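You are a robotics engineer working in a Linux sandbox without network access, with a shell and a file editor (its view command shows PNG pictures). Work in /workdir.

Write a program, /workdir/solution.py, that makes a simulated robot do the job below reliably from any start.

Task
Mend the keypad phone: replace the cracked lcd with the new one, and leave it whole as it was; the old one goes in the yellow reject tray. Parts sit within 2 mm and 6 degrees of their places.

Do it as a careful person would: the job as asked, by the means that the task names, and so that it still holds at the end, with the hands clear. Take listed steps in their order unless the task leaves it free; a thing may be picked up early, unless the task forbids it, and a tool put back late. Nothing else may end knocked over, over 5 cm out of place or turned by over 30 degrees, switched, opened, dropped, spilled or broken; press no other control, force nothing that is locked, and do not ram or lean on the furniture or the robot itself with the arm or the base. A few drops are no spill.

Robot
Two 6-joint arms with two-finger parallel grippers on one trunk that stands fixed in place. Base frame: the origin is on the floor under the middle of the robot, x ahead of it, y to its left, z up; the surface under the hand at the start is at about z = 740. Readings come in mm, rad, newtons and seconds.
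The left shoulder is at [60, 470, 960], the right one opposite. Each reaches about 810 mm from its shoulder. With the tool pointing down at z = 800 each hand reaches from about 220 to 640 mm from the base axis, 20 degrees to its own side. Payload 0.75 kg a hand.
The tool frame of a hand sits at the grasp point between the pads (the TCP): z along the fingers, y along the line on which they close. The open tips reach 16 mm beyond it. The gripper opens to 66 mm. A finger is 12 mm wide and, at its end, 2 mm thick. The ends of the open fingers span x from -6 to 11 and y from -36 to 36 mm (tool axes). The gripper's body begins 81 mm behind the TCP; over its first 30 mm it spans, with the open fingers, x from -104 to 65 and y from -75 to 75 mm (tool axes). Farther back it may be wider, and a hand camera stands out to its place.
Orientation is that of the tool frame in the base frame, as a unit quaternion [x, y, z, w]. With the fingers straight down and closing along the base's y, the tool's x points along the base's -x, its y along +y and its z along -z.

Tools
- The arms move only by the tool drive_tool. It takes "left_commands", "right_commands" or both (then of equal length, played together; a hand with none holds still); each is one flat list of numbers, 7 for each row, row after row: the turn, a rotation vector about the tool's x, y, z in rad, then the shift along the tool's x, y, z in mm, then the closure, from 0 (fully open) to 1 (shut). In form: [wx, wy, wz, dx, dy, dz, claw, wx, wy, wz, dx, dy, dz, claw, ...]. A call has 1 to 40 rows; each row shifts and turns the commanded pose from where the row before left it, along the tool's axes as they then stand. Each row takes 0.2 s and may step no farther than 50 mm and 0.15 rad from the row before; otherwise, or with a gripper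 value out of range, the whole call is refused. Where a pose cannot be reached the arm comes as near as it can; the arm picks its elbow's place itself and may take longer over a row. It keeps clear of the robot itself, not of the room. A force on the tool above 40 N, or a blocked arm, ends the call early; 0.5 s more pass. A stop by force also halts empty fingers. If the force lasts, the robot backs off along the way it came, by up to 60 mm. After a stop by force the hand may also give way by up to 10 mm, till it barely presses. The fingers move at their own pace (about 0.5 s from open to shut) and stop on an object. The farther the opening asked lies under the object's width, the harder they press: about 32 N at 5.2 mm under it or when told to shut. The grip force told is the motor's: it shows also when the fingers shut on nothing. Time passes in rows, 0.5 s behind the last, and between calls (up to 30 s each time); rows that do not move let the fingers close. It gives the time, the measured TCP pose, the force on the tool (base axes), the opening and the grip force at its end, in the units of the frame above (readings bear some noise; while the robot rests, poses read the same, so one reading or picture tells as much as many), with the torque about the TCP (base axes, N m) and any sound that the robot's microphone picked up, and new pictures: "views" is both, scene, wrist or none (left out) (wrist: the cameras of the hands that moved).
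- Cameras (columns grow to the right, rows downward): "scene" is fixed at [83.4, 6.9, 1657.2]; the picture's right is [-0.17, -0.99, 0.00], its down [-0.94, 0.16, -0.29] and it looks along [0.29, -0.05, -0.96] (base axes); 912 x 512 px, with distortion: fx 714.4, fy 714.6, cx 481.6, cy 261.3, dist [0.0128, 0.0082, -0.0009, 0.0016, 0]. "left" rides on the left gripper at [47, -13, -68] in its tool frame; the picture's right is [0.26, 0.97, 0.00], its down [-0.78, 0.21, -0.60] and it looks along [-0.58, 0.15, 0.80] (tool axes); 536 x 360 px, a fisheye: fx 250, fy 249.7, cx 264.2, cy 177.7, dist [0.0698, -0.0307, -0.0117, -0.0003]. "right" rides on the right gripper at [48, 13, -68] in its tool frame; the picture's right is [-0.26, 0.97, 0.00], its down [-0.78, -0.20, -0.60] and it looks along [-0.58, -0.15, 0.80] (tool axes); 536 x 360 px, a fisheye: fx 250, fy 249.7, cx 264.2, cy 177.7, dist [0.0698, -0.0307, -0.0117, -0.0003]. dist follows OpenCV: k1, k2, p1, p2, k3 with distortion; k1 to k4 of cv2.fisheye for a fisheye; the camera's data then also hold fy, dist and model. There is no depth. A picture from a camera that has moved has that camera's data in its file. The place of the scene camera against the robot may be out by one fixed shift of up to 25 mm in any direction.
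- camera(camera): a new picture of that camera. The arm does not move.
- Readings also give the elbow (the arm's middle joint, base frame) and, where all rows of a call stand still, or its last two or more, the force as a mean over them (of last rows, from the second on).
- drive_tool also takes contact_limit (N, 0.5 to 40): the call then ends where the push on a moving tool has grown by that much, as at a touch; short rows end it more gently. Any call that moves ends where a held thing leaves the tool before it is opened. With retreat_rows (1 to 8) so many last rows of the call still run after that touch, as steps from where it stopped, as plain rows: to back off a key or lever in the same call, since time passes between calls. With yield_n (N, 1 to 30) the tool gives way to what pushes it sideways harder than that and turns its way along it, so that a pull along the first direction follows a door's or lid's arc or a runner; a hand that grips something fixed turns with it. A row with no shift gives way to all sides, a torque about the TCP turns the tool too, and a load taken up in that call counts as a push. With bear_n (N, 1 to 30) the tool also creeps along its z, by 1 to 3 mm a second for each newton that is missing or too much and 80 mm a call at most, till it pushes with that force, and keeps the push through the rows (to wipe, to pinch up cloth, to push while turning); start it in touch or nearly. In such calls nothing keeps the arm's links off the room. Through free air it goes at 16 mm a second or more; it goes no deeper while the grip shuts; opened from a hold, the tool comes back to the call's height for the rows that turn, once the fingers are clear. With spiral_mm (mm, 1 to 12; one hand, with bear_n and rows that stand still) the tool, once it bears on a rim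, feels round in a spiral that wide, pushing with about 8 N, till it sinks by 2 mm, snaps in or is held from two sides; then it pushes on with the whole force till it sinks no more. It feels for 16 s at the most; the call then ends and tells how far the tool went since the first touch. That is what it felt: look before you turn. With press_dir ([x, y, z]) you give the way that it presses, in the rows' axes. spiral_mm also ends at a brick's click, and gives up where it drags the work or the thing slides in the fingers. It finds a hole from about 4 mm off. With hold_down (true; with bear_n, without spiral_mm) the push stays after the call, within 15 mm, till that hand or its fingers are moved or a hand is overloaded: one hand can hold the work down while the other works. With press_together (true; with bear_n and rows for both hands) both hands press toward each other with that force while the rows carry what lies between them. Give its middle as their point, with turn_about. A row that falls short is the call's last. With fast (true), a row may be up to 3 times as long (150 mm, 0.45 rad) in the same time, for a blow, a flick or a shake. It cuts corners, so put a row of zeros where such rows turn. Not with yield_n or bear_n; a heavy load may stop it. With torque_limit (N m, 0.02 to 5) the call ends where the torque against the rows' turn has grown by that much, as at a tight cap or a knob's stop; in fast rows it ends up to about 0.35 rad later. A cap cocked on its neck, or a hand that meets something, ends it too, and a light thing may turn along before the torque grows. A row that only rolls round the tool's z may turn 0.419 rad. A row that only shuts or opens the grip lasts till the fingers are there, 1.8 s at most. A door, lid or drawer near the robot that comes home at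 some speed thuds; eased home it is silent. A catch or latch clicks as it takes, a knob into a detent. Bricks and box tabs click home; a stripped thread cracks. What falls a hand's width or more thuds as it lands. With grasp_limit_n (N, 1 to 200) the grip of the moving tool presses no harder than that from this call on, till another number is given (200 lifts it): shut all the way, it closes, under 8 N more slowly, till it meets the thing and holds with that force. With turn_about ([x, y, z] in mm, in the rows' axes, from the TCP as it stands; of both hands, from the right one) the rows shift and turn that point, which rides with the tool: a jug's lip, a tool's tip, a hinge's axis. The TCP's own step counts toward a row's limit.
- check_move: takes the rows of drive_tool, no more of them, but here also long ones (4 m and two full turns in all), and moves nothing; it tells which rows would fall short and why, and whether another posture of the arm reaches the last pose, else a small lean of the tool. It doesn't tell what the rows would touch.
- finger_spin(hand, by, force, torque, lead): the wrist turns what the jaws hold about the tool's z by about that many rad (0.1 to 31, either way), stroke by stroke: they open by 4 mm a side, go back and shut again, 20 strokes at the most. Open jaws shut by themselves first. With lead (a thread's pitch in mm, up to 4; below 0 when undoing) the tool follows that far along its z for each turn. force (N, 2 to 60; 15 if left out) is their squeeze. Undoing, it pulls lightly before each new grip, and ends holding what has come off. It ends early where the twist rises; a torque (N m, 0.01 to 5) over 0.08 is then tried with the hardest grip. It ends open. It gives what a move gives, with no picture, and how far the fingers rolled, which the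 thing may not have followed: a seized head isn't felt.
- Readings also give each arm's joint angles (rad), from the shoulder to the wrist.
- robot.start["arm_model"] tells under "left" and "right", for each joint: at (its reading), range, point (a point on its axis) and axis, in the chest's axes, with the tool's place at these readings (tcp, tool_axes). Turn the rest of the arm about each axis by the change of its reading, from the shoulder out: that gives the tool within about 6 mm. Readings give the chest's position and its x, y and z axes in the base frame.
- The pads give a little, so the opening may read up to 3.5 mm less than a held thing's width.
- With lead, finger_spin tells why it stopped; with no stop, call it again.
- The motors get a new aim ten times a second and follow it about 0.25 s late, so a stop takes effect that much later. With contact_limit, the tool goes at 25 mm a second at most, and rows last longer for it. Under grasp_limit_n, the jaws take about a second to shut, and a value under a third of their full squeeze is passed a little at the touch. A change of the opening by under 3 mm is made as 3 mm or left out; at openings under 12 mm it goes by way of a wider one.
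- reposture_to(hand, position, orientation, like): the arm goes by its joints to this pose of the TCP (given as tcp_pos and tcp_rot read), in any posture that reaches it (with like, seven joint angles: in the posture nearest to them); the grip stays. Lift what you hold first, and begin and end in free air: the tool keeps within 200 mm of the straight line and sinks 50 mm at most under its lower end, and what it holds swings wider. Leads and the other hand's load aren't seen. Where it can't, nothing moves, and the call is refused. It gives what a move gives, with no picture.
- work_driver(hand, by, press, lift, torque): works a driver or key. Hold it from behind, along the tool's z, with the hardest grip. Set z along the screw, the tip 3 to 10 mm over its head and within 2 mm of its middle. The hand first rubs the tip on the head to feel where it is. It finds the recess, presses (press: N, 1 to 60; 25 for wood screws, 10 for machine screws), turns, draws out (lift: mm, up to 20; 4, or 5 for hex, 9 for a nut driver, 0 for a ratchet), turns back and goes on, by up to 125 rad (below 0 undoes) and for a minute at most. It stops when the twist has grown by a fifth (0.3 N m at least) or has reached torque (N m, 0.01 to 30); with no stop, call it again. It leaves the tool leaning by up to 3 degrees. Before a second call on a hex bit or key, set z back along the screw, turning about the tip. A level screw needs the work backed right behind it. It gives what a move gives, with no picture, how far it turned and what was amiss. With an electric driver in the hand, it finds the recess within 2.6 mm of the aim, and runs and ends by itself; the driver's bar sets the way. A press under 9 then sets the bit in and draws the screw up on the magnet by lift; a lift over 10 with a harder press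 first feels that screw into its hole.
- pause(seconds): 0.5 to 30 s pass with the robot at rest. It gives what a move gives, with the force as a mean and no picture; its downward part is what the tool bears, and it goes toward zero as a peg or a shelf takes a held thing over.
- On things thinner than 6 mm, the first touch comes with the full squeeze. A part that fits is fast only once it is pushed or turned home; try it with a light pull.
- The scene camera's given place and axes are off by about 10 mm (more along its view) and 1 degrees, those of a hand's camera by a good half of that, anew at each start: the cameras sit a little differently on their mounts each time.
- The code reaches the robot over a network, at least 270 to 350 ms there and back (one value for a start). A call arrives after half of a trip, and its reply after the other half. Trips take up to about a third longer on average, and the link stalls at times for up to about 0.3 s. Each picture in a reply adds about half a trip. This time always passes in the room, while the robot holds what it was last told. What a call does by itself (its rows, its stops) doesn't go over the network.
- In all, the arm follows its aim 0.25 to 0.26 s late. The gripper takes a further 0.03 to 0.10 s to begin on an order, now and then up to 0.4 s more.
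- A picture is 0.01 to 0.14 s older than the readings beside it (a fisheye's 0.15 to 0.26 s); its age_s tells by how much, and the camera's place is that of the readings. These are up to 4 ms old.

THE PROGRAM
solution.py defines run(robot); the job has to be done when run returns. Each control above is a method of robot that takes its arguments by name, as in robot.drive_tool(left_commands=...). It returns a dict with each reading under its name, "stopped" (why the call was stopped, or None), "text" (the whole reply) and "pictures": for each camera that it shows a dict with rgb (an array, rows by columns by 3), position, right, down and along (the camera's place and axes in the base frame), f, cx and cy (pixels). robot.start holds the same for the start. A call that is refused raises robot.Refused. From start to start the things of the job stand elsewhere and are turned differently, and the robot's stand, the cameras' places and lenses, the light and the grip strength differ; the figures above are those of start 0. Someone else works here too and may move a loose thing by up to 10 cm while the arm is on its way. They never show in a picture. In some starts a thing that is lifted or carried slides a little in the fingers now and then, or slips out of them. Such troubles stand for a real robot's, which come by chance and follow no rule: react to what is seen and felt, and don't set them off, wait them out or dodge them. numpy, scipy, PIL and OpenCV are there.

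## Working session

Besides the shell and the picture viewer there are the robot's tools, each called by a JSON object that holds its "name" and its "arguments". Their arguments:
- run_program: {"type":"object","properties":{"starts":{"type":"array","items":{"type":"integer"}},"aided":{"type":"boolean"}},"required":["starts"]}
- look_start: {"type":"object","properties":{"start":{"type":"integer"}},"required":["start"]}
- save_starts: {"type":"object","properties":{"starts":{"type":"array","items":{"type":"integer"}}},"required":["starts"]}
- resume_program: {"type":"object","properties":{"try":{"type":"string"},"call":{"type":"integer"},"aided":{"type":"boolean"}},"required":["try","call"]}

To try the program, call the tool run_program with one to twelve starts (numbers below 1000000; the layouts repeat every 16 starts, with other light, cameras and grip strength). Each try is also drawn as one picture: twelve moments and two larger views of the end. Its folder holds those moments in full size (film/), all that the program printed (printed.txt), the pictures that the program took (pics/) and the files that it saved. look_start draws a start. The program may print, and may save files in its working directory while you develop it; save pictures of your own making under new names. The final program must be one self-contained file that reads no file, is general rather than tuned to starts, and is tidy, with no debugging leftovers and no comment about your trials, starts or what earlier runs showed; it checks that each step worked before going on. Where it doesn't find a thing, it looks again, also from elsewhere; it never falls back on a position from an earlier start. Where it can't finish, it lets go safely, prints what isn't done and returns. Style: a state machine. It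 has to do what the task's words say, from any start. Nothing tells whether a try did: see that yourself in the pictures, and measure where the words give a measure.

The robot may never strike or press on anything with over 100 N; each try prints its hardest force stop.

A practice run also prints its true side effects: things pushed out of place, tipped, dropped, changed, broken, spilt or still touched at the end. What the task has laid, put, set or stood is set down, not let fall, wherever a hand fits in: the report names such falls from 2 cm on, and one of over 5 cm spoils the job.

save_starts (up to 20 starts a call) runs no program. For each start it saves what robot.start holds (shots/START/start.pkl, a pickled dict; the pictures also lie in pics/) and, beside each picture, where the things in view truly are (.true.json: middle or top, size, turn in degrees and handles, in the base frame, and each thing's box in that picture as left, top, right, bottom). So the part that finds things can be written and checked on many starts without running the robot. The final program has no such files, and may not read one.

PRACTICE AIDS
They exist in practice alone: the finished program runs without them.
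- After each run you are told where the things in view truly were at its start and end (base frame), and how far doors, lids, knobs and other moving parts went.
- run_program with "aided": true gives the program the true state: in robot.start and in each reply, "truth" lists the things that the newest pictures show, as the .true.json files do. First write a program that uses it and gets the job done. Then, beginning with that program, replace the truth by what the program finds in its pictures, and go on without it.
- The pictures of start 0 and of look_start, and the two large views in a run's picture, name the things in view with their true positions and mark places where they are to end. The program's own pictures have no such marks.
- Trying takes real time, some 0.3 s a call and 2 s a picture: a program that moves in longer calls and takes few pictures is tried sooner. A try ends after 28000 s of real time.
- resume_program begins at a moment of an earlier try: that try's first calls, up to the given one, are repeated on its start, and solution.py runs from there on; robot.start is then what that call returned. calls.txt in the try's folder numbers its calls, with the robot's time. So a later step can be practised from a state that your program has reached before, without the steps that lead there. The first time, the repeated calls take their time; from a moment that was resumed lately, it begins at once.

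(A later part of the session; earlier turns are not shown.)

{"name": "run_program", "arguments": {"starts": [71,82,83,84,85,86,87,88,89,90,91,92]}}

```text
start 71: the program ran to its end; ended at 688 s after 394 calls; force stops 0; side effects: none; picture: runs/049_start71/film.png
truly, at the start (base frame, mm): key mat middle [426.0, 3.0, 772.0], turned -90.0 degrees; keypad phone body middle [426.0, 30.0, 764.0], turned -90.0 degrees; new lcd middle [345.0, 238.0, 754.0], turned -110.0 degrees; fascia middle [426.0, 30.0, 770.0], turned -90.0 degrees; cracked lcd middle [426.0, 50.0, 770.0], turned -90.0 degrees; yellow reject tray top [383.0, -204.0, 744.0], turned -94.0 degrees; reject tray middle [383.0, -204.0, 751.0], turned -94.0 degrees; spares board middle [347.0, 245.0, 746.0], turned -110.0 degrees; keypad leaflet middle [657.0, 33.0, 873.0], turned -78.0 degrees; black test plug middle [445.0, -470.0, 745.0], turned -90.0 degrees
truly, at the end (base frame, mm): key mat middle [426.0, 4.0, 772.0], turned -90.0 degrees; keypad phone body middle [426.0, 30.0, 764.0], turned -90.0 degrees; new lcd middle [426.0, 50.0, 770.0], turned -90.0 degrees; fascia middle [426.0, 30.0, 770.0], turned -90.0 degrees; cracked lcd middle [386.0, -207.0, 746.0], turned -95.0 degrees; yellow reject tray top [383.0, -203.0, 744.0], turned -94.0 degrees; black test lead middle [318.0, -520.0, 742.0]; spares board middle [347.0, 245.0, 746.0], turned -110.0 degrees; black test plug middle [445.0, -470.0, 745.0], turned -90.0 degrees; black test plug middle [445.0, -570.0, 745.0], turned -90.0 degrees; reject tray middle [383.0, -203.0, 751.0], turned -94.0 degrees; supply switch middle [586.0, -553.0, 817.0], slid to 0.0 (shut 0.0, open 14.0)
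truly, parts that move: supply switch slides from 0 (shut) to 14 (open) mm: 0 at the start, 0 to 0 on the way, 0 at the end
While trying to fit the fascia: the fascia has moved.
While trying to fit the fascia: the fascia lay where it was hard to reach.
The phone is mended.

start 82: the program ran to its end; ended at 583 s after 340 calls; force stops 0; side effects: none; picture: runs/049_start82/film.png
truly, at the start (base frame, mm): key mat middle [376.0, -47.0, 772.0], turned -90.0 degrees; keypad phone body middle [376.0, -20.0, 764.0], turned -90.0 degrees; new lcd middle [397.0, 142.0, 754.0], turned -53.0 degrees; fascia middle [376.0, -20.0, 770.0], turned -90.0 degrees; cracked lcd middle [376.0, 0.0, 770.0], turned -90.0 degrees; yellow reject tray top [320.0, -284.0, 744.0], turned -88.0 degrees; spares board middle [393.0, 147.0, 746.0], turned -53.0 degrees; reject tray middle [320.0, -284.0, 751.0], turned -88.0 degrees; keypad leaflet middle [594.0, -58.0, 873.0], turned -94.0 degrees
truly, at the end (base frame, mm): key mat middle [376.0, -46.0, 772.0], turned -90.0 degrees; keypad phone body middle [376.0, -20.0, 764.0], turned -90.0 degrees; new lcd middle [376.0, 0.0, 770.0], turned -90.0 degrees; fascia middle [376.0, -20.0, 770.0], turned -90.0 degrees; cracked lcd middle [320.0, -286.0, 746.0], turned -88.0 degrees; yellow reject tray top [320.0, -284.0, 744.0], turned -88.0 degrees; black test lead middle [268.0, -570.0, 742.0]; reject tray middle [320.0, -284.0, 751.0], turned -88.0 degrees; black test plug middle [395.0, -520.0, 745.0], turned -90.0 degrees; black test plug middle [395.0, -620.0, 745.0], turned -90.0 degrees; supply switch middle [536.0, -603.0, 817.0], slid to 0.0 (shut 0.0, open 14.0); spares board middle [393.0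, 148.0, 746.0], turned -53.0 degrees
truly, parts that move: supply switch slides from 0 (shut) to 14 (open) mm: 0 at the start, 0 to 0 on the way, 0 at the end
While trying to take the fascia off: the fascia slipped out of the fingers.
The phone is mended.

start 83: the program ran to its end; ended at 470 s after 301 calls; force stops 0; side effects: none; picture: runs/049_start83/film.png
truly, at the start (base frame, mm): key mat middle [376.0, 103.0, 772.0], turned -90.0 degrees; keypad phone body middle [376.0, 130.0, 764.0], turned -90.0 degrees; new lcd middle [333.0, 344.0, 754.0], turned -120.0 degrees; fascia middle [376.0, 130.0, 770.0], turned -90.0 degrees; cracked lcd middle [376.0, 150.0, 770.0], turned -90.0 degrees; yellow reject tray top [373.0, -145.0, 744.0], turned -121.0 degrees; spares board middle [337.0, 350.0, 746.0], turned -120.0 degrees; reject tray middle [373.0, -145.0, 751.0], turned -121.0 degrees; keypad leaflet middle [638.0, 37.0, 873.0], turned -106.0 degrees
truly, at the end (base frame, mm): key mat middle [376.0, 103.0, 772.0], turned -90.0 degrees; keypad phone body middle [376.0, 130.0, 764.0], turned -90.0 degrees; new lcd middle [376.0, 150.0, 770.0], turned -90.0 degrees; fascia middle [376.0, 130.0, 770.0], turned -90.0 degrees; cracked lcd middle [377.0, -153.0, 746.0], turned -62.0 degrees; yellow reject tray top [374.0, -148.0, 744.0], turned -121.0 degrees; black test lead middle [268.0, -420.0, 742.0]; spares board middle [337.0, 350.0, 746.0], turned -120.0 degrees; black test plug middle [395.0, -470.0, 745.0], turned -90.0 degrees; black test plug middle [395.0, -370.0, 745.0], turned -90.0 degrees; supply switch middle [536.0, -453.0, 817.0], slid to 0.0 (shut 0.0, open 14.0); reject tray middle [374.0, -148.0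, 751.0], turned -121.0 degrees
truly, parts that move: supply switch slides from 0 (shut) to 14 (open) mm: 0 at the start, 0 to 0 on the way, 0 at the end
The phone is mended.

start 84: the program ran to its end; ended at 629 s after 365 calls; force stops 0; side effects: none; picture: runs/049_start84/film.png
truly, at the start (base frame, mm): key mat middle [426.0, -46.0, 772.0], turned -90.0 degrees; keypad phone body middle [426.0, -20.0, 764.0], turned -90.0 degrees; new lcd middle [352.0, 119.0, 754.0], turned -58.0 degrees; fascia middle [426.0, -20.0, 770.0], turned -90.0 degrees; cracked lcd middle [426.0, 0.0, 770.0], turned -90.0 degrees; yellow reject tray top [425.0, -213.0, 744.0], turned -59.0 degrees; reject tray middle [425.0, -213.0, 751.0], turned -59.0 degrees; spares board middle [348.0, 125.0, 746.0], turned -58.0 degrees; black test plug middle [445.0, -520.0, 745.0], turned -90.0 degrees; keypad leaflet middle [707.0, -92.0, 873.0], turned -75.0 degrees; black test lead middle [318.0, -570.0, 742.0]; supply switch middle [586.0, -603.0, 817.0], slid to 0.0 (shut 0.0, open 14.0); black test plug middle [445.0, -620.0, 745.0], turned -90.0 degrees
truly, at the end (base frame, mm): key mat middle [426.0, -46.0, 772.0], turned -90.0 degrees; keypad phone body middle [426.0, -20.0, 764.0], turned -90.0 degrees; new lcd middle [426.0, 0.0, 770.0], turned -90.0 degrees; fascia middle [426.0, -20.0, 770.0], turned -90.0 degrees; cracked lcd middle [422.0, -215.0, 746.0], turned -148.0 degrees; yellow reject tray top [426.0, -213.0, 744.0], turned -59.0 degrees; black test lead middle [318.0, -570.0, 742.0]; black test plug middle [445.0, -520.0, 745.0], turned -90.0 degrees; black test plug middle [445.0, -620.0, 745.0], turned -90.0 degrees; reject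 tray middle [426.0, -213.0, 751.0], turned -59.0 degrees; spares board middle [348.0, 125.0, 746.0], turned -58.0 degrees; supply switch middle [586.0, -603.0, 817.0], slid to 0.0 (shut 0.0, open 14.0)
truly, parts that move: supply switch slides from 0 (shut) to 14 (open) mm: 0 at the start, 0 to 0 on the way, 0 at the end
While trying to put the cracked LCD in the tray: the cracked LCD slipped out of the fingers.
The phone is mended.

start 85: the program ran to its end; ended at 613 s after 368 calls; force stops 0; side effects: none; picture: runs/049_start85/film.png
truly, at the start (base frame, mm): key mat middle [426.0, 54.0, 772.0], turned -90.0 degrees; keypad phone body middle [426.0, 80.0, 764.0], turned -90.0 degrees; new lcd middle [359.0, 332.0, 754.0], turned -56.0 degrees; fascia middle [426.0, 80.0, 770.0], turned -90.0 degrees; cracked lcd middle [426.0, 100.0, 770.0], turned -90.0 degrees; yellow reject tray top [543.0, -161.0, 744.0], turned -100.0 degrees; reject tray middle [543.0, -161.0, 751.0], turned -100.0 degrees; spares board middle [355.0, 338.0, 746.0], turned -56.0 degrees; black test plug middle [445.0, -420.0, 745.0], turned -90.0 degrees; keypad leaflet middle [746.0, 24.0, 873.0], turned -96.0 degrees; black test lead middle [318.0, -470.0, 742.0]
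truly, at the end (base frame, mm): key mat middle [426.0, 53.0, 772.0], turned -90.0 degrees; keypad phone body middle [426.0, 80.0, 764.0], turned -90.0 degrees; new lcd middle [426.0, 100.0, 770.0], turned -90.0 degrees; fascia middle [426.0, 80.0, 770.0], turned -90.0 degrees; cracked lcd middle [543.0, -162.0, 746.0], turned -100.0 degrees; yellow reject tray top [544.0, -160.0, 744.0], turned -100.0 degrees; black test lead middle [318.0, -470.0, 742.0]; spares board middle [355.0, 338.0, 746.0], turned -56.0 degrees; black test plug middle [445.0, -420.0, 745.0], turned -90.0 degrees; black test plug middle [445.0, -520.0, 745.0], turned -90.0 degrees; supply switch middle [586.0, -503.0, 817.0], slid to 0.0 (shut 0.0, open 14.0)
truly, parts that move: supply switch slides from 0 (shut) to 14 (open) mm: 0 at the start, 0 to 0 on the way, 0 at the end
While trying to fit the key mat: the key mat has moved.
The phone is mended.

start 86: the program ran to its end; ended at 644 s after 376 calls; force stops 0; side effects: none; picture: runs/049_start86/film.png
truly, at the start (base frame, mm): key mat middle [376.0, 3.0, 772.0], turned -90.0 degrees; keypad phone body middle [376.0, 30.0, 764.0], turned -90.0 degrees; new lcd middle [333.0, 262.0, 754.0], turned -126.0 degrees; fascia middle [376.0, 30.0, 770.0], turned -90.0 degrees; cracked lcd middle [376.0, 50.0, 770.0], turned -90.0 degrees; yellow reject tray top [346.0, -138.0, 744.0], turned -99.0 degrees; spares board middle [337.0, 267.0, 746.0], turned -126.0 degrees; reject tray middle [346.0, -138.0, 751.0], turned -99.0 degrees; keypad leaflet middle [593.0, 45.0, 873.0], turned -97.0 degrees
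truly, at the end (base frame, mm): key mat middle [376.0, 3.0, 772.0], turned -90.0 degrees; keypad phone body middle [376.0, 30.0, 764.0], turned -90.0 degrees; new lcd middle [376.0, 50.0, 770.0], turned -90.0 degrees; fascia middle [376.0, 30.0, 770.0], turned -90.0 degrees; cracked lcd middle [347.0, -144.0, 746.0], turned -99.0 degrees; yellow reject tray top [346.0, -137.0, 744.0], turned -99.0 degrees; black test lead middle [268.0, -520.0, 742.0]; black test plug middle [395.0, -470.0, 745.0], turned -90.0 degrees; spares board middle [337.0, 267.0, 746.0], turned -126.0 degrees; black test plug middle [395.0, -570.0, 745.0], turned -90.0 degrees; supply switch middle [536.0, -553.0, 817.0], slid to 0.0 (shut 0.0, open 14.0); reject tray middle [346.0, -137.0, 751.0], turned -99.0 degrees
truly, parts that move: supply switch slides from 0 (shut) to 14 (open) mm: 0 at the start, 0 to 0 on the way, 0 at the end
While trying to fit the key mat: the key mat has moved.
While trying to fit the key mat: the key mat has moved.
While trying to fit the key mat: the key mat lay where it was hard to reach.
The phone is mended.

start 87: the program ran to its end; ended at 577 s after 304 calls; force stops 0; side effects: none; picture: runs/049_start87/film.png
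truly, at the start (base frame, mm): key mat middle [426.0, 3.0, 772.0], turned -90.0 degrees; keypad phone body middle [426.0, 30.0, 764.0], turned -90.0 degrees; new lcd middle [345.0, 238.0, 754.0], turned -110.0 degrees; fascia middle [426.0, 30.0, 770.0], turned -90.0 degrees; cracked lcd middle [426.0, 50.0, 770.0], turned -90.0 degrees; yellow reject tray top [383.0, -204.0, 744.0], turned -94.0 degrees; spares board middle [347.0, 245.0, 746.0], turned -110.0 degrees; reject tray middle [383.0, -204.0, 751.0], turned -94.0 degrees; keypad leaflet middle [657.0, 33.0, 873.0], turned -78.0 degrees
truly, at the end (base frame, mm): key mat middle [426.0, 4.0, 772.0], turned -90.0 degrees; keypad phone body middle [426.0, 30.0, 764.0], turned -90.0 degrees; new lcd middle [426.0, 50.0, 770.0], turned -90.0 degrees; fascia middle [426.0, 30.0, 770.0], turned -90.0 degrees; cracked lcd middle [384.0, -209.0, 746.0], turned -95.0 degrees; yellow reject tray top [383.0, -203.0, 744.0], turned -94.0 degrees; black test lead middle [318.0, -520.0, 742.0]; spares board middle [347.0, 245.0, 746.0], turned -110.0 degrees; black test plug middle [445.0, -470.0, 745.0], turned -90.0 degrees; black test plug middle [445.0, -570.0, 745.0], turned -90.0 degrees; reject tray middle [383.0, -203.0, 751.0], turned -94.0 degrees; supply switch middle [586.0, -553.0, 817.0], slid to 0.0 (shut 0.0, open 14.0)
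truly, parts that move: supply switch slides from 0 (shut) to 14 (open) mm: 0 at the start, 0 to 0 on the way, 0 at the end
The phone is mended.

start 88: the program ran to its end; ended at 510 s after 298 calls; force stops 0; side effects: none; picture: runs/049_start88/film.png
truly, at the start (base frame, mm): key mat middle [376.0, 3.0, 772.0], turned -90.0 degrees; keypad phone body middle [376.0, 30.0, 764.0], turned -90.0 degrees; new lcd middle [320.0, 155.0, 754.0], turned -97.0 degrees; fascia middle [376.0, 30.0, 770.0], turned -90.0 degrees; cracked lcd middle [376.0, 50.0, 770.0], turned -90.0 degrees; yellow reject tray top [345.0, -155.0, 744.0], turned -71.0 degrees; reject tray middle [345.0, -155.0, 751.0], turned -71.0 degrees; spares board middle [321.0, 162.0, 746.0], turned -97.0 degrees; keypad leaflet middle [604.0, 71.0, 873.0], turned -81.0 degrees; black test plug middle [395.0, -470.0, 745.0], turned -90.0 degrees
truly, at the end (base frame, mm): key mat middle [376.0, 3.0, 772.0], turned -90.0 degrees; keypad phone body middle [376.0, 30.0, 764.0], turned -90.0 degrees; new lcd middle [376.0, 50.0, 770.0], turned -90.0 degrees; fascia middle [376.0, 30.0, 770.0], turned -90.0 degrees; cracked lcd middle [349.0, -154.0, 746.0], turned -71.0 degrees; yellow reject tray top [347.0, -153.0, 744.0], turned -71.0 degrees; black test lead middle [268.0, -520.0, 742.0]; black test plug middle [395.0, -470.0, 745.0], turned -90.0 degrees; black test plug middle [395.0, -570.0, 745.0], turned -90.0 degrees; supply switch middle [536.0, -553.0, 817.0], slid to 0.0 (shut 0.0, open 14.0); spares board middle [321.0, 162.0, 746.0], turned -97.0 degrees; reject tray middle [347.0, -153.0, 751.0], turned -71.0 degrees
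truly, parts that move: supply switch slides from 0 (shut) to 14 (open) mm: 0 at the start, 0 to 0 on the way, 0 at the end
The phone is mended.

start 89: the program ran to its end; ended at 489 s after 277 calls; force stops 0; side effects: none; picture: runs/049_start89/film.png
truly, at the start (base frame, mm): key mat middle [376.0, 53.0, 772.0], turned -90.0 degrees; keypad phone body middle [376.0, 80.0, 764.0], turned -90.0 degrees; new lcd middle [323.0, 258.0, 754.0], turned -74.0 degrees; fascia middle [376.0, 80.0, 770.0], turned -90.0 degrees; cracked lcd middle [376.0, 100.0, 770.0], turned -90.0 degrees; yellow reject tray top [342.0, -118.0, 744.0], turned -74.0 degrees; reject tray middle [342.0, -118.0, 751.0], turned -74.0 degrees; spares board middle [321.0, 265.0, 746.0], turned -74.0 degrees; keypad leaflet middle [676.0, -8.0, 873.0], turned -96.0 degrees
truly, at the end (base frame, mm): key mat middle [376.0, 53.0, 772.0], turned -90.0 degrees; keypad phone body middle [376.0, 80.0, 764.0], turned -90.0 degrees; new lcd middle [376.0, 100.0, 770.0], turned -90.0 degrees; fascia middle [376.0, 80.0, 770.0], turned -90.0 degrees; cracked lcd middle [346.0, -125.0, 746.0], turned -74.0 degrees; yellow reject tray top [342.0, -119.0, 744.0], turned -74.0 degrees; black test lead middle [268.0, -470.0, 742.0]; black test plug middle [395.0, -420.0, 745.0], turned -90.0 degrees; black test plug middle [395.0, -520.0, 745.0], turned -90.0 degrees; spares board middle [321.0, 265.0, 746.0], turned -74.0 degrees; supply switch middle [536.0, -503.0, 817.0], slid to 0.0 (shut 0.0, open 14.0); reject tray middle [342.0, -119.0, 751.0], turned -74.0 degrees
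truly, parts that move: supply switch slides from 0 (shut) to 14 (open) mm: 0 at the start, 0 to 0 on the way, 0 at the end
The phone is mended.

start 90: the program ran to its end; ended at 645 s after 386 calls; force stops 0; side effects: none; picture: runs/049_start90/film.png
truly, at the start (base frame, mm): key mat middle [476.0, 54.0, 772.0], turned -90.0 degrees; keypad phone body middle [476.0, 80.0, 764.0], turned -90.0 degrees; new lcd middle [566.0, 301.0, 754.0], turned -102.0 degrees; fascia middle [476.0, 80.0, 770.0], turned -90.0 degrees; cracked lcd middle [476.0, 100.0, 770.0], turned -90.0 degrees; yellow reject tray top [424.0, -85.0, 744.0], turned -58.0 degrees; reject tray middle [424.0, -85.0, 751.0], turned -58.0 degrees; spares board middle [568.0, 308.0, 746.0], turned -102.0 degrees; keypad leaflet middle [769.0, 161.0, 873.0], turned -78.0 degrees; black test plug middle [495.0, -420.0, 745.0], turned -90.0 degrees
truly, at the end (base frame, mm): key mat middle [476.0, 53.0, 772.0], turned -90.0 degrees; keypad phone body middle [476.0, 80.0, 764.0], turned -90.0 degrees; new lcd middle [476.0, 100.0, 770.0], turned -90.0 degrees; fascia middle [476.0, 80.0, 770.0], turned -90.0 degrees; cracked lcd middle [428.0, -91.0, 746.0], turned -58.0 degrees; yellow reject tray top [425.0, -87.0, 744.0], turned -58.0 degrees; black test lead middle [368.0, -470.0, 742.0]; black test plug middle [495.0, -420.0, 745.0], turned -90.0 degrees; black test plug middle [495.0, -520.0, 745.0], turned -90.0 degrees
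While trying to fit the fascia: the fascia slipped out of the fingers.
While trying to fit the fascia: the fascia was hemmed in and had to be drawn clear.
The phone is mended.

start 91: the program ran to its end; ended at 605 s after 353 calls; force stops 0; side effects: none; picture: runs/049_start91/film.png
truly, at the start (base frame, mm): key mat middle [426.0, -47.0, 772.0], turned -90.0 degrees; keypad phone body middle [426.0, -20.0, 764.0], turned -90.0 degrees; new lcd middle [346.0, 152.0, 754.0], turned -105.0 degrees; fascia middle [426.0, -20.0, 770.0], turned -90.0 degrees; cracked lcd middle [426.0, 0.0, 770.0], turned -90.0 degrees; yellow reject tray top [439.0, -255.0, 744.0], turned -66.0 degrees; reject tray middle [439.0, -255.0, 751.0], turned -66.0 degrees; spares board middle [348.0, 158.0, 746.0], turned -105.0 degrees; keypad leaflet middle [645.0, 73.0, 873.0], turned -82.0 degrees; black test plug middle [445.0, -520.0, 745.0], turned -90.0 degrees
truly, at the end (base frame, mm): key mat middle [426.0, -47.0, 772.0], turned -90.0 degrees; keypad phone body middle [426.0, -20.0, 764.0], turned -90.0 degrees; new lcd middle [426.0, 0.0, 770.0], turned -90.0 degrees; fascia middle [426.0, -20.0, 770.0], turned -90.0 degrees; cracked lcd middle [435.0, -257.0, 746.0], turned -158.0 degrees; yellow reject tray top [440.0, -255.0, 744.0], turned -66.0 degrees; black test lead middle [318.0, -570.0, 742.0]; black test plug middle [445.0, -520.0, 745.0], turned -90.0 degrees; reject tray middle [440.0, -255.0, 751.0], turned -66.0 degrees; black test plug middle [445.0, -620.0, 745.0], turned -90.0 degrees; spares board middle [348.0, 158.0, 746.0], turned -106.0 degrees
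truly, parts that move: supply switch slides from 0 (shut) to 14 (open) mm: 0 at the start, 0 to 0 on the way, 0 at the end
While trying to fit the key mat: the key mat has moved.
The phone is mended.

start 92: the program ran to its end; ended at 582 s after 339 calls; force stops 0; side effects: none; picture: runs/049_start92/film.png
truly, at the start (base frame, mm): key mat middle [426.0, -97.0, 772.0], turned -90.0 degrees; keypad phone body middle [426.0, -70.0, 764.0], turned -90.0 degrees; new lcd middle [500.0, 164.0, 754.0], turned -95.0 degrees; fascia middle [426.0, -70.0, 770.0], turned -90.0 degrees; cracked lcd middle [426.0, -50.0, 770.0], turned -90.0 degrees; yellow reject tray top [521.0, 7.0, 744.0], turned 101.0 degrees; spares board middle [501.0, 171.0, 746.0], turned -95.0 degrees; reject tray middle [521.0, 7.0, 751.0], turned 101.0 degrees; keypad leaflet middle [729.0, -13.0, 873.0], turned -96.0 degrees
truly, at the end (base frame, mm): key mat middle [426.0, -97.0, 772.0], turned -90.0 degrees; keypad phone body middle [426.0, -70.0, 764.0], turned -90.0 degrees; new lcd middle [426.0, -50.0, 770.0], turned -90.0 degrees; fascia middle [426.0, -70.0, 770.0], turned -90.0 degrees; cracked lcd middle [522.0, 8.0, 746.0], turned -140.0 degrees; yellow reject tray top [523.0, 9.0, 744.0], turned 101.0 degrees; black test lead middle [318.0, -620.0, 742.0]; black test plug middle [445.0, -570.0, 745.0], turned -90.0 degrees; black test plug middle [445.0, -670.0, 745.0], turned -90.0 degrees
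While trying to take the key mat off: the key mat slipped out of the fingers.
The phone is mended.
```

{"name": "run_program", "arguments": {"starts": [93,94,95,96,97,98,99,100,101,102,103,104]}}

```text
start 93: the program ran to its end; ended at 853 s after 443 calls; force stops 0; side effects: none; picture: runs/050_start93/film.png
truly, at the start (base frame, mm): key mat middle [376.0, -97.0, 772.0], turned -90.0 degrees; keypad phone body middle [376.0, -70.0, 764.0], turned -90.0 degrees; new lcd middle [398.0, 161.0, 754.0], turned -92.0 degrees; fascia middle [376.0, -70.0, 770.0], turned -90.0 degrees; cracked lcd middle [376.0, -50.0, 770.0], turned -90.0 degrees; yellow reject tray top [327.0, -244.0, 744.0], turned -83.0 degrees; spares board middle [399.0, 168.0, 746.0], turned -92.0 degrees; reject tray middle [327.0, -244.0, 751.0], turned -83.0 degrees; keypad leaflet middle [669.0, -82.0, 873.0], turned -105.0 degrees; black test plug middle [395.0, -570.0, 745.0], turned -90.0 degrees
truly, at the end (base frame, mm): key mat middle [376.0, -96.0, 772.0], turned -90.0 degrees; keypad phone body middle [376.0, -70.0, 764.0], turned -90.0 degrees; new lcd middle [376.0, -50.0, 770.0], turned -90.0 degrees; fascia middle [376.0, -70.0, 770.0], turned -90.0 degrees; cracked lcd middle [327.0, -248.0, 746.0], turned -83.0 degrees; yellow reject tray top [328.0, -244.0, 744.0], turned -83.0 degrees; black test lead middle [268.0, -620.0, 742.0]; reject tray middle [328.0, -244.0, 751.0], turned -83.0 degrees; black test plug middle [395.0, -570.0, 745.0], turned -90.0 degrees; black test plug middle [395.0, -670.0, 745.0], turned -90.0 degrees; spares board middle [399.0, 168.0, 746.0], turned -92.0 degrees; supply switch middle [536.0, -653.0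, 817.0], slid to 0.0 (shut 0.0, open 14.0)
truly, parts that move: supply switch slides from 0 (shut) to 14 (open) mm: 0 at the start, 0 to 0 on the way, 0 at the end
While trying to fit the key mat: the key mat has moved.
While trying to fit the key mat: the fingers did not get round the key mat.
While trying to fit the key mat: the key mat lay where it was hard to reach.
The phone is mended.

start 94: the program ran to its end; ended at 559 s after 308 calls; force stops 0; side effects: none; picture: runs/050_start94/film.png
truly, at the start (base frame, mm): key mat middle [376.0, -47.0, 772.0], turned -90.0 degrees; keypad phone body middle [376.0, -20.0, 764.0], turned -90.0 degrees; new lcd middle [374.0, 217.0, 754.0], turned -112.0 degrees; fascia middle [376.0, -20.0, 770.0], turned -90.0 degrees; cracked lcd middle [376.0, 0.0, 770.0], turned -90.0 degrees; yellow reject tray top [493.0, -56.0, 744.0], turned 64.0 degrees; spares board middle [377.0, 224.0, 746.0], turned -112.0 degrees; reject tray middle [493.0, -56.0, 751.0], turned 64.0 degrees; keypad leaflet middle [697.0, -75.0, 873.0], turned -83.0 degrees
truly, at the end (base frame, mm): key mat middle [376.0, -46.0, 772.0], turned -90.0 degrees; keypad phone body middle [376.0, -20.0, 764.0], turned -90.0 degrees; new lcd middle [376.0, 0.0, 770.0], turned -90.0 degrees; fascia middle [376.0, -20.0, 770.0], turned -90.0 degrees; cracked lcd middle [491.0, -58.0, 746.0], turned -132.0 degrees; yellow reject tray top [494.0, -56.0, 744.0], turned 64.0 degrees; black test lead middle [268.0, -570.0, 742.0]; black test plug middle [395.0, -520.0, 745.0], turned -90.0 degrees; black test plug middle [395.0, -620.0, 745.0], turned -90.0 degrees; spares board middle [377.0, 224.0, 746.0], turned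 -112.0 degrees; supply switch middle [536.0, -603.0, 817.0], slid to 0.0 (shut 0.0, open 14.0)
truly, parts that move: supply switch slides from 0 (shut) to 14 (open) mm: 0 at the start, 0 to 0 on the way, 0 at the end
The phone is mended.

start 95: the program ran to its end; ended at 583 s after 359 calls; force stops 0; side effects: none; picture: runs/050_start95/film.png
truly, at the start (base frame, mm): key mat middle [426.0, -96.0, 772.0], turned -90.0 degrees; keypad phone body middle [426.0, -70.0, 764.0], turned -90.0 degrees; new lcd middle [364.0, 53.0, 754.0], turned -105.0 degrees; fascia middle [426.0, -70.0, 770.0], turned -90.0 degrees; cracked lcd middle [426.0, -50.0, 770.0], turned -90.0 degrees; yellow reject tray top [376.0, -257.0, 744.0], turned -78.0 degrees; reject tray middle [376.0, -257.0, 751.0], turned -78.0 degrees; spares board middle [366.0, 60.0, 746.0], turned -105.0 degrees; black test plug middle [445.0, -570.0, 745.0], turned -90.0 degrees; keypad leaflet middle [753.0, -145.0, 873.0], turned -94.0 degrees; black test lead middle [318.0, -620.0, 742.0]
truly, at the end (base frame, mm): key mat middle [426.0, -96.0, 772.0], turned -90.0 degrees; keypad phone body middle [426.0, -70.0, 764.0], turned -90.0 degrees; new lcd middle [426.0, -50.0, 770.0], turned -90.0 degrees; fascia middle [426.0, -70.0, 770.0], turned -90.0 degrees; cracked lcd middle [375.0, -260.0, 746.0], turned -77.0 degrees; yellow reject tray top [376.0, -257.0, 744.0], turned -78.0 degrees; black test lead middle [318.0, -620.0, 742.0]; reject tray middle [376.0, -257.0, 751.0], turned -78.0 degrees; black test plug middle [445.0, -570.0, 745.0], turned -90.0 degrees; black test plug middle [445.0, -670.0, 745.0], turned -90.0 degrees
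While trying to fit the fascia: the fascia has moved.
The phone is mended.

start 96: the program ran to its end; ended at 826 s after 441 calls; force stops 0; side effects: none; picture: runs/050_start96/film.png
truly, at the start (base frame, mm): key mat middle [376.0, 3.0, 772.0], turned -90.0 degrees; keypad phone body middle [376.0, 30.0, 764.0], turned -90.0 degrees; new lcd middle [496.0, 260.0, 754.0], turned -78.0 degrees; fascia middle [376.0, 30.0, 770.0], turned -90.0 degrees; cracked lcd middle [376.0, 50.0, 770.0], turned -90.0 degrees; yellow reject tray top [366.0, -208.0, 744.0], turned -65.0 degrees; reject tray middle [366.0, -208.0, 751.0], turned -65.0 degrees; keypad leaflet middle [577.0, -61.0, 873.0], turned -94.0 degrees; spares board middle [494.0, 267.0, 746.0], turned -78.0 degrees; black test plug middle [395.0, -470.0, 745.0], turned -90.0 degrees; black test lead middle [268.0, -520.0, 742.0]
truly, at the end (base frame, mm): key mat middle [376.0, 3.0, 772.0], turned -90.0 degrees; keypad phone body middle [376.0, 30.0, 764.0], turned -90.0 degrees; new lcd middle [376.0, 50.0, 770.0], turned -90.0 degrees; fascia middle [376.0, 30.0, 770.0], turned -90.0 degrees; cracked lcd middle [367.0, -213.0, 746.0], turned -66.0 degrees; yellow reject tray top [366.0, -207.0, 744.0], turned -65.0 degrees; black test lead middle [268.0, -520.0, 742.0]; black test plug middle [395.0, -470.0, 745.0], turned -90.0 degrees; black test plug middle [395.0, -570.0, 745.0], turned -90.0 degrees; reject tray middle [366.0, -207.0, 751.0], turned -65.0 degrees; supply switch middle [536.0, -553.0, 817.0], slid to 0.0 (shut 0.0, open 14.0); spares board middle [494.0, 267.0, 746.0], turned -78.0 degrees
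truly, parts that move: supply switch slides from 0 (shut) to 14 (open) mm: 0 at the start, 0 to 0 on the way, 0 at the end
While trying to take the fascia off: the fascia slipped out of the fingers.
While trying to fit the new LCD: the new LCD slipped out of the fingers.
The key mat did not go home.
While trying to fit the key mat: the key mat slipped out of the fingers.
The phone is mended.

start 97: the program ran to its end; ended at 522 s after 325 calls; force stops 0; side effects: none; picture: runs/050_start97/film.png
truly, at the start (base frame, mm): key mat middle [376.0, 53.0, 772.0], turned -90.0 degrees; keypad phone body middle [376.0, 80.0, 764.0], turned -90.0 degrees; new lcd middle [278.0, 168.0, 754.0], turned -66.0 degrees; fascia middle [376.0, 80.0, 770.0], turned -90.0 degrees; cracked lcd middle [376.0, 100.0, 770.0], turned -90.0 degrees; yellow reject tray top [351.0, -85.0, 744.0], turned -116.0 degrees; reject tray middle [351.0, -85.0, 751.0], turned -116.0 degrees; keypad leaflet middle [614.0, 11.0, 873.0], turned -84.0 degrees; spares board middle [275.0, 174.0, 746.0], turned -66.0 degrees; black test plug middle [395.0, -420.0, 745.0], turned -90.0 degrees; black test lead middle [268.0, -470.0, 742.0]
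truly, at the end (base frame, mm): key mat middle [376.0, 53.0, 772.0], turned -90.0 degrees; keypad phone body middle [376.0, 80.0, 764.0], turned -90.0 degrees; new lcd middle [376.0, 100.0, 770.0], turned -90.0 degrees; fascia middle [376.0, 80.0, 770.0], turned -90.0 degrees; cracked lcd middle [356.0, -90.0, 746.0], turned -71.0 degrees; yellow reject tray top [351.0, -85.0, 744.0], turned -116.0 degrees; black test lead middle [268.0, -470.0, 742.0]; black test plug middle [395.0, -420.0, 745.0], turned -90.0 degrees; black test plug middle [395.0, -520.0, 745.0], turned -90.0 degrees; supply switch middle [536.0, -503.0, 817.0], slid to 0.0 (shut 0.0, open 14.0); spares board middle [275.0, 174.0, 746.0], turned -66.0 degrees
truly, parts that move: supply switch slides from 0 (shut) to 14 (open) mm: 0 at the start, 0 to 0 on the way, 0 at the end
The phone is mended.

start 98: the program ran to its end; ended at 525 s after 308 calls; force stops 0; side effects: none; picture: runs/050_start98/film.png
truly, at the start (base frame, mm): key mat middle [376.0, -47.0, 772.0], turned -90.0 degrees; keypad phone body middle [376.0, -20.0, 764.0], turned -90.0 degrees; new lcd middle [397.0, 142.0, 754.0], turned -53.0 degrees; fascia middle [376.0, -20.0, 770.0], turned -90.0 degrees; cracked lcd middle [376.0, 0.0, 770.0], turned -90.0 degrees; yellow reject tray top [320.0, -284.0, 744.0], turned -88.0 degrees; spares board middle [393.0, 147.0, 746.0], turned -53.0 degrees; keypad leaflet middle [594.0, -58.0, 873.0], turned -94.0 degrees; reject tray middle [320.0, -284.0, 751.0], turned -88.0 degrees
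truly, at the end (base frame, mm): key mat middle [376.0, -46.0, 772.0], turned -90.0 degrees; keypad phone body middle [376.0, -20.0, 764.0], turned -90.0 degrees; new lcd middle [376.0, 0.0, 770.0], turned -90.0 degrees; fascia middle [376.0, -20.0, 770.0], turned -90.0 degrees; cracked lcd middle [319.0, -286.0, 746.0], turned -88.0 degrees; yellow reject tray top [320.0, -284.0, 744.0], turned -88.0 degrees; black test lead middle [268.0, -570.0, 742.0]; reject tray middle [320.0, -284.0, 751.0], turned -88.0 degrees; black test plug middle [395.0, -520.0, 745.0], turned -90.0 degrees; black test plug middle [395.0, -620.0, 745.0], turned -90.0 degrees; supply switch middle [536.0, -603.0, 817.0], slid to 0.0 (shut 0.0, open 14.0); spares board middle [393.0, 147.0, 746.0], turned -53.0 degrees
truly, parts that move: supply switch slides from 0 (shut) to 14 (open) mm: 0 at the start, 0 to 0 on the way, 0 at the end
The phone is mended.

start 99: the program ran to its end; ended at 593 s after 361 calls; force stops 0; side effects: none; picture: runs/050_start99/film.png
truly, at the start (base frame, mm): key mat middle [376.0, 104.0, 772.0], turned -90.0 degrees; keypad phone body middle [376.0, 130.0, 764.0], turned -90.0 degrees; new lcd middle [333.0, 344.0, 754.0], turned -120.0 degrees; fascia middle [376.0, 130.0, 770.0], turned -90.0 degrees; cracked lcd middle [376.0, 150.0, 770.0], turned -90.0 degrees; yellow reject tray top [373.0, -145.0, 744.0], turned -121.0 degrees; reject tray middle [373.0, -145.0, 751.0], turned -121.0 degrees; spares board middle [337.0, 350.0, 746.0], turned -120.0 degrees; keypad leaflet middle [638.0, 38.0, 873.0], turned -106.0 degrees; black test plug middle [395.0, -370.0, 745.0], turned -90.0 degrees
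truly, at the end (base frame, mm): key mat middle [376.0, 103.0, 772.0], turned -90.0 degrees; keypad phone body middle [376.0, 130.0, 764.0], turned -90.0 degrees; new lcd middle [376.0, 150.0, 770.0], turned -90.0 degrees; fascia middle [376.0, 130.0, 770.0], turned -90.0 degrees; cracked lcd middle [378.0, -153.0, 746.0], turned -61.0 degrees; yellow reject tray top [374.0, -147.0, 744.0], turned -121.0 degrees; black test lead middle [268.0, -420.0, 742.0]; spares board middle [337.0, 350.0, 746.0], turned -120.0 degrees; black test plug middle [395.0, -470.0, 745.0], turned -90.0 degrees; black test plug middle [395.0, -370.0, 745.0], turned -90.0 degrees; supply switch middle [536.0, -453.0, 817.0], slid to 0.0 (shut 0.0, open 14.0); reject tray middle [374.0, -147.0, 751.0], turned -121.0 degrees
truly, parts that move: supply switch slides from 0 (shut) to 14 (open) mm: 0 at the start, 0 to 0 on the way, 0 at the end
While trying to fit the fascia: the fascia has moved.
While trying to fit the fascia: the fascia lay where it was hard to reach.
The phone is mended.

start 100: the program ran to its end; ended at 586 s after 323 calls; force stops 0; side effects: none; picture: runs/050_start100/film.png
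truly, at the start (base frame, mm): key mat middle [426.0, -47.0, 772.0], turned -90.0 degrees; keypad phone body middle [426.0, -20.0, 764.0], turned -90.0 degrees; new lcd middle [352.0, 119.0, 754.0], turned -58.0 degrees; fascia middle [426.0, -20.0, 770.0], turned -90.0 degrees; cracked lcd middle [426.0, 0.0, 770.0], turned -90.0 degrees; yellow reject tray top [425.0, -213.0, 744.0], turned -59.0 degrees; spares board middle [348.0, 125.0, 746.0], turned -58.0 degrees; reject tray middle [425.0, -213.0, 751.0], turned -59.0 degrees; keypad leaflet middle [707.0, -92.0, 873.0], turned -75.0 degrees
truly, at the end (base frame, mm): key mat middle [426.0, -47.0, 772.0], turned -90.0 degrees; keypad phone body middle [426.0, -20.0, 764.0], turned -90.0 degrees; new lcd middle [426.0, 0.0, 770.0], turned -90.0 degrees; fascia middle [426.0, -20.0, 770.0], turned -90.0 degrees; cracked lcd middle [423.0, -213.0, 746.0], turned -148.0 degrees; yellow reject tray top [426.0, -213.0, 744.0], turned -59.0 degrees; black test lead middle [318.0, -570.0, 742.0]; black test plug middle [445.0, -520.0, 745.0], turned -90.0 degrees; black test plug middle [445.0, -620.0, 745.0], turned -90.0 degrees; reject tray middle [426.0, -213.0, 751.0], turned -59.0 degrees; spares board middle [348.0, 125.0, 746.0], turned -58.0 degrees; supply switch middle [586.0, -603.0, 817.0], slid to 0.0 (shut 0.0, open 14.0)
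truly, parts that move: supply switch slides from 0 (shut) to 14 (open) mm: 0 at the start, 0 to 0 on the way, 0 at the end
While trying to take the key mat off: the key mat slipped out of the fingers.
The phone is mended.

start 101: the program ran to its end; ended at 734 s after 435 calls; force stops 0; side effects: none; picture: runs/050_start101/film.png
truly, at the start (base frame, mm): key mat middle [426.0, 53.0, 772.0], turned -90.0 degrees; keypad phone body middle [426.0, 80.0, 764.0], turned -90.0 degrees; new lcd middle [359.0, 332.0, 754.0], turned -56.0 degrees; fascia middle [426.0, 80.0, 770.0], turned -90.0 degrees; cracked lcd middle [426.0, 100.0, 770.0], turned -90.0 degrees; yellow reject tray top [543.0, -161.0, 744.0], turned -100.0 degrees; spares board middle [356.0, 338.0, 746.0], turned -56.0 degrees; reject tray middle [543.0, -161.0, 751.0], turned -100.0 degrees
truly, at the end (base frame, mm): key mat middle [426.0, 53.0, 772.0], turned -90.0 degrees; keypad phone body middle [426.0, 80.0, 764.0], turned -90.0 degrees; new lcd middle [426.0, 100.0, 770.0], turned -90.0 degrees; fascia middle [426.0, 80.0, 770.0], turned -90.0 degrees; cracked lcd middle [536.0, -163.0, 746.0], turned -103.0 degrees; yellow reject tray top [543.0, -161.0, 744.0], turned -100.0 degrees; black test lead middle [318.0, -470.0, 742.0]; spares board middle [356.0, 338.0, 746.0], turned -56.0 degrees; black test plug middle [445.0, -420.0, 745.0], turned -90.0 degrees; black test plug middle [445.0, -520.0, 745.0], turned -90.0 degrees; supply switch middle [586.0, -503.0, 817.0], slid to 0.0 (shut 0.0, open 14.0)
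truly, parts that move: supply switch slides from 0 (shut) to 14 (open) mm: 0 at the start, 0 to 0 on the way, 0 at the end
While trying to put the cracked LCD in the tray: the fingers did not get round the cracked LCD.
While trying to put the cracked LCD in the tray: the cracked LCD slipped out of the fingers.
While trying to fit the key mat: the key mat slipped out of the fingers.
While trying to fit the fascia: the fascia has moved.
The phone is mended.

start 102: the program ran to its end; ended at 507 s after 293 calls; force stops 0; side effects: none; picture: runs/050_start102/film.png
truly, at the start (base frame, mm): key mat middle [376.0, 3.0, 772.0], turned -90.0 degrees; keypad phone body middle [376.0, 30.0, 764.0], turned -90.0 degrees; new lcd middle [333.0, 262.0, 754.0], turned -126.0 degrees; fascia middle [376.0, 30.0, 770.0], turned -90.0 degrees; cracked lcd middle [376.0, 50.0, 770.0], turned -90.0 degrees; yellow reject tray top [346.0, -138.0, 744.0], turned -99.0 degrees; reject tray middle [346.0, -138.0, 751.0], turned -99.0 degrees; spares board middle [337.0, 267.0, 746.0], turned -126.0 degrees; keypad leaflet middle [593.0, 45.0, 873.0], turned -97.0 degrees
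truly, at the end (base frame, mm): key mat middle [376.0, 3.0, 772.0], turned -90.0 degrees; keypad phone body middle [376.0, 30.0, 764.0], turned -90.0 degrees; new lcd middle [376.0, 50.0, 770.0], turned -90.0 degrees; fascia middle [376.0, 30.0, 770.0], turned -90.0 degrees; cracked lcd middle [346.0, -140.0, 746.0], turned -99.0 degrees; yellow reject tray top [347.0, -136.0, 744.0], turned -99.0 degrees; black test lead middle [268.0, -520.0, 742.0]; black test plug middle [395.0, -470.0, 745.0], turned -90.0 degrees; spares board middle [337.0, 267.0, 746.0], turned -126.0 degrees; black test plug middle [395.0, -570.0, 745.0], turned -90.0 degrees; supply switch middle [536.0, -553.0, 817.0], slid to 0.0 (shut 0.0, open 14.0); reject tray middle [347.0, -136.0, 751.0], turned -99.0 degrees
truly, parts that move: supply switch slides from 0 (shut) to 14 (open) mm: 0 at the start, 0 to 0 on the way, 0 at the end
The phone is mended.

start 103: the program ran to its end; ended at 554 s after 315 calls; force stops 0; side effects: none; picture: runs/050_start103/film.png
truly, at the start (base frame, mm): key mat middle [426.0, 3.0, 772.0], turned -90.0 degrees; keypad phone body middle [426.0, 30.0, 764.0], turned -90.0 degrees; new lcd middle [345.0, 238.0, 754.0], turned -110.0 degrees; fascia middle [426.0, 30.0, 770.0], turned -90.0 degrees; cracked lcd middle [426.0, 50.0, 770.0], turned -90.0 degrees; yellow reject tray top [383.0, -204.0, 744.0], turned -94.0 degrees; spares board middle [347.0, 245.0, 746.0], turned -110.0 degrees; reject tray middle [383.0, -204.0, 751.0], turned -94.0 degrees; keypad leaflet middle [657.0, 33.0, 873.0], turned -78.0 degrees
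truly, at the end (base frame, mm): key mat middle [426.0, 3.0, 772.0], turned -90.0 degrees; keypad phone body middle [426.0, 30.0, 764.0], turned -90.0 degrees; new lcd middle [426.0, 50.0, 770.0], turned -90.0 degrees; fascia middle [426.0, 30.0, 770.0], turned -90.0 degrees; cracked lcd middle [384.0, -207.0, 746.0], turned -95.0 degrees; yellow reject tray top [384.0, -203.0, 744.0], turned -94.0 degrees; black test lead middle [318.0, -520.0, 742.0]; black test plug middle [445.0, -470.0, 745.0], turned -90.0 degrees; spares board middle [347.0, 245.0, 746.0], turned -110.0 degrees; black test plug middle [445.0, -570.0, 745.0], turned -90.0 degrees; reject tray middle [384.0, -203.0, 751.0], turned -94.0 degrees; supply switch middle [586.0, -553.0, 817.0], slid to 0.0 (shut 0.0, open 14.0)
truly, parts that move: supply switch slides from 0 (shut) to 14 (open) mm: 0 at the start, 0 to 0 on the way, 0 at the end
The phone is mended.

start 104: the program ran to its end; ended at 629 s after 348 calls; force stops 0; side effects: none; picture: runs/050_start104/film.png
truly, at the start (base frame, mm): key mat middle [376.0, 3.0, 772.0], turned -90.0 degrees; keypad phone body middle [376.0, 30.0, 764.0], turned -90.0 degrees; new lcd middle [320.0, 155.0, 754.0], turned -97.0 degrees; fascia middle [376.0, 30.0, 770.0], turned -90.0 degrees; cracked lcd middle [376.0, 50.0, 770.0], turned -90.0 degrees; yellow reject tray top [345.0, -155.0, 744.0], turned -71.0 degrees; spares board middle [321.0, 162.0, 746.0], turned -97.0 degrees; reject tray middle [345.0, -155.0, 751.0], turned -71.0 degrees; keypad leaflet middle [604.0, 71.0, 873.0], turned -81.0 degrees; black test plug middle [395.0, -470.0, 745.0], turned -90.0 degrees
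truly, at the end (base frame, mm): key mat middle [376.0, 3.0, 772.0], turned -90.0 degrees; keypad phone body middle [376.0, 30.0, 764.0], turned -90.0 degrees; new lcd middle [376.0, 50.0, 770.0], turned -90.0 degrees; fascia middle [376.0, 30.0, 770.0], turned -90.0 degrees; cracked lcd middle [350.0, -156.0, 746.0], turned -70.0 degrees; yellow reject tray top [346.0, -154.0, 744.0], turned -71.0 degrees; black test lead middle [268.0, -520.0, 742.0]; black test plug middle [395.0, -470.0, 745.0], turned -90.0 degrees; black test plug middle [395.0, -570.0, 745.0], turned -90.0 degrees; supply switch middle [536.0, -553.0, 817.0], slid to 0.0 (shut 0.0, open 14.0); spares board middle [321.0, 162.0, 746.0], turned -97.0 degrees; reject tray middle [346.0, -154.0, 751.0], turned -71.0 degrees
truly, parts that move: supply switch slides from 0 (shut) to 14 (open) mm: 0 at the start, 0 to 0 on the way, 0 at the end
While trying to put the cracked LCD in the tray: the fingers did not get round the cracked LCD.
The phone is mended.
```

```bash
cd /workdir && cat mk.sh && ./mk.sh final && wc -l solution.py && grep -n -i -E "trace|debug|open\(|imwrite|pickle|start [0-9]|run [0-9]|trial|truth" solution.py | head -30; awk 'length>120' solution.py | head; python3 -c "import ast;ast.parse(open('solution.py').read())"; python3 -m pyflakes solution.py 2>&1 | head
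```

```text
#!/bin/bash
# ./mk.sh            traced build;  ./mk.sh final   plain build;  ./mk.sh <state.pkl>   traced build that resumes
cd /workdir; cat src/[a-z]_*.py > dev/lib.py
if [ "$1" = final ]; then cp dev/lib.py solution.py; else cat dev/lib.py dev/trace.py > solution.py; [ -n "$1" ] && echo "RESUME='$1'" >> solution.py; fi
python3 -m py_compile solution.py
1647 solution.py
python3.13: No module named pyflakes
```

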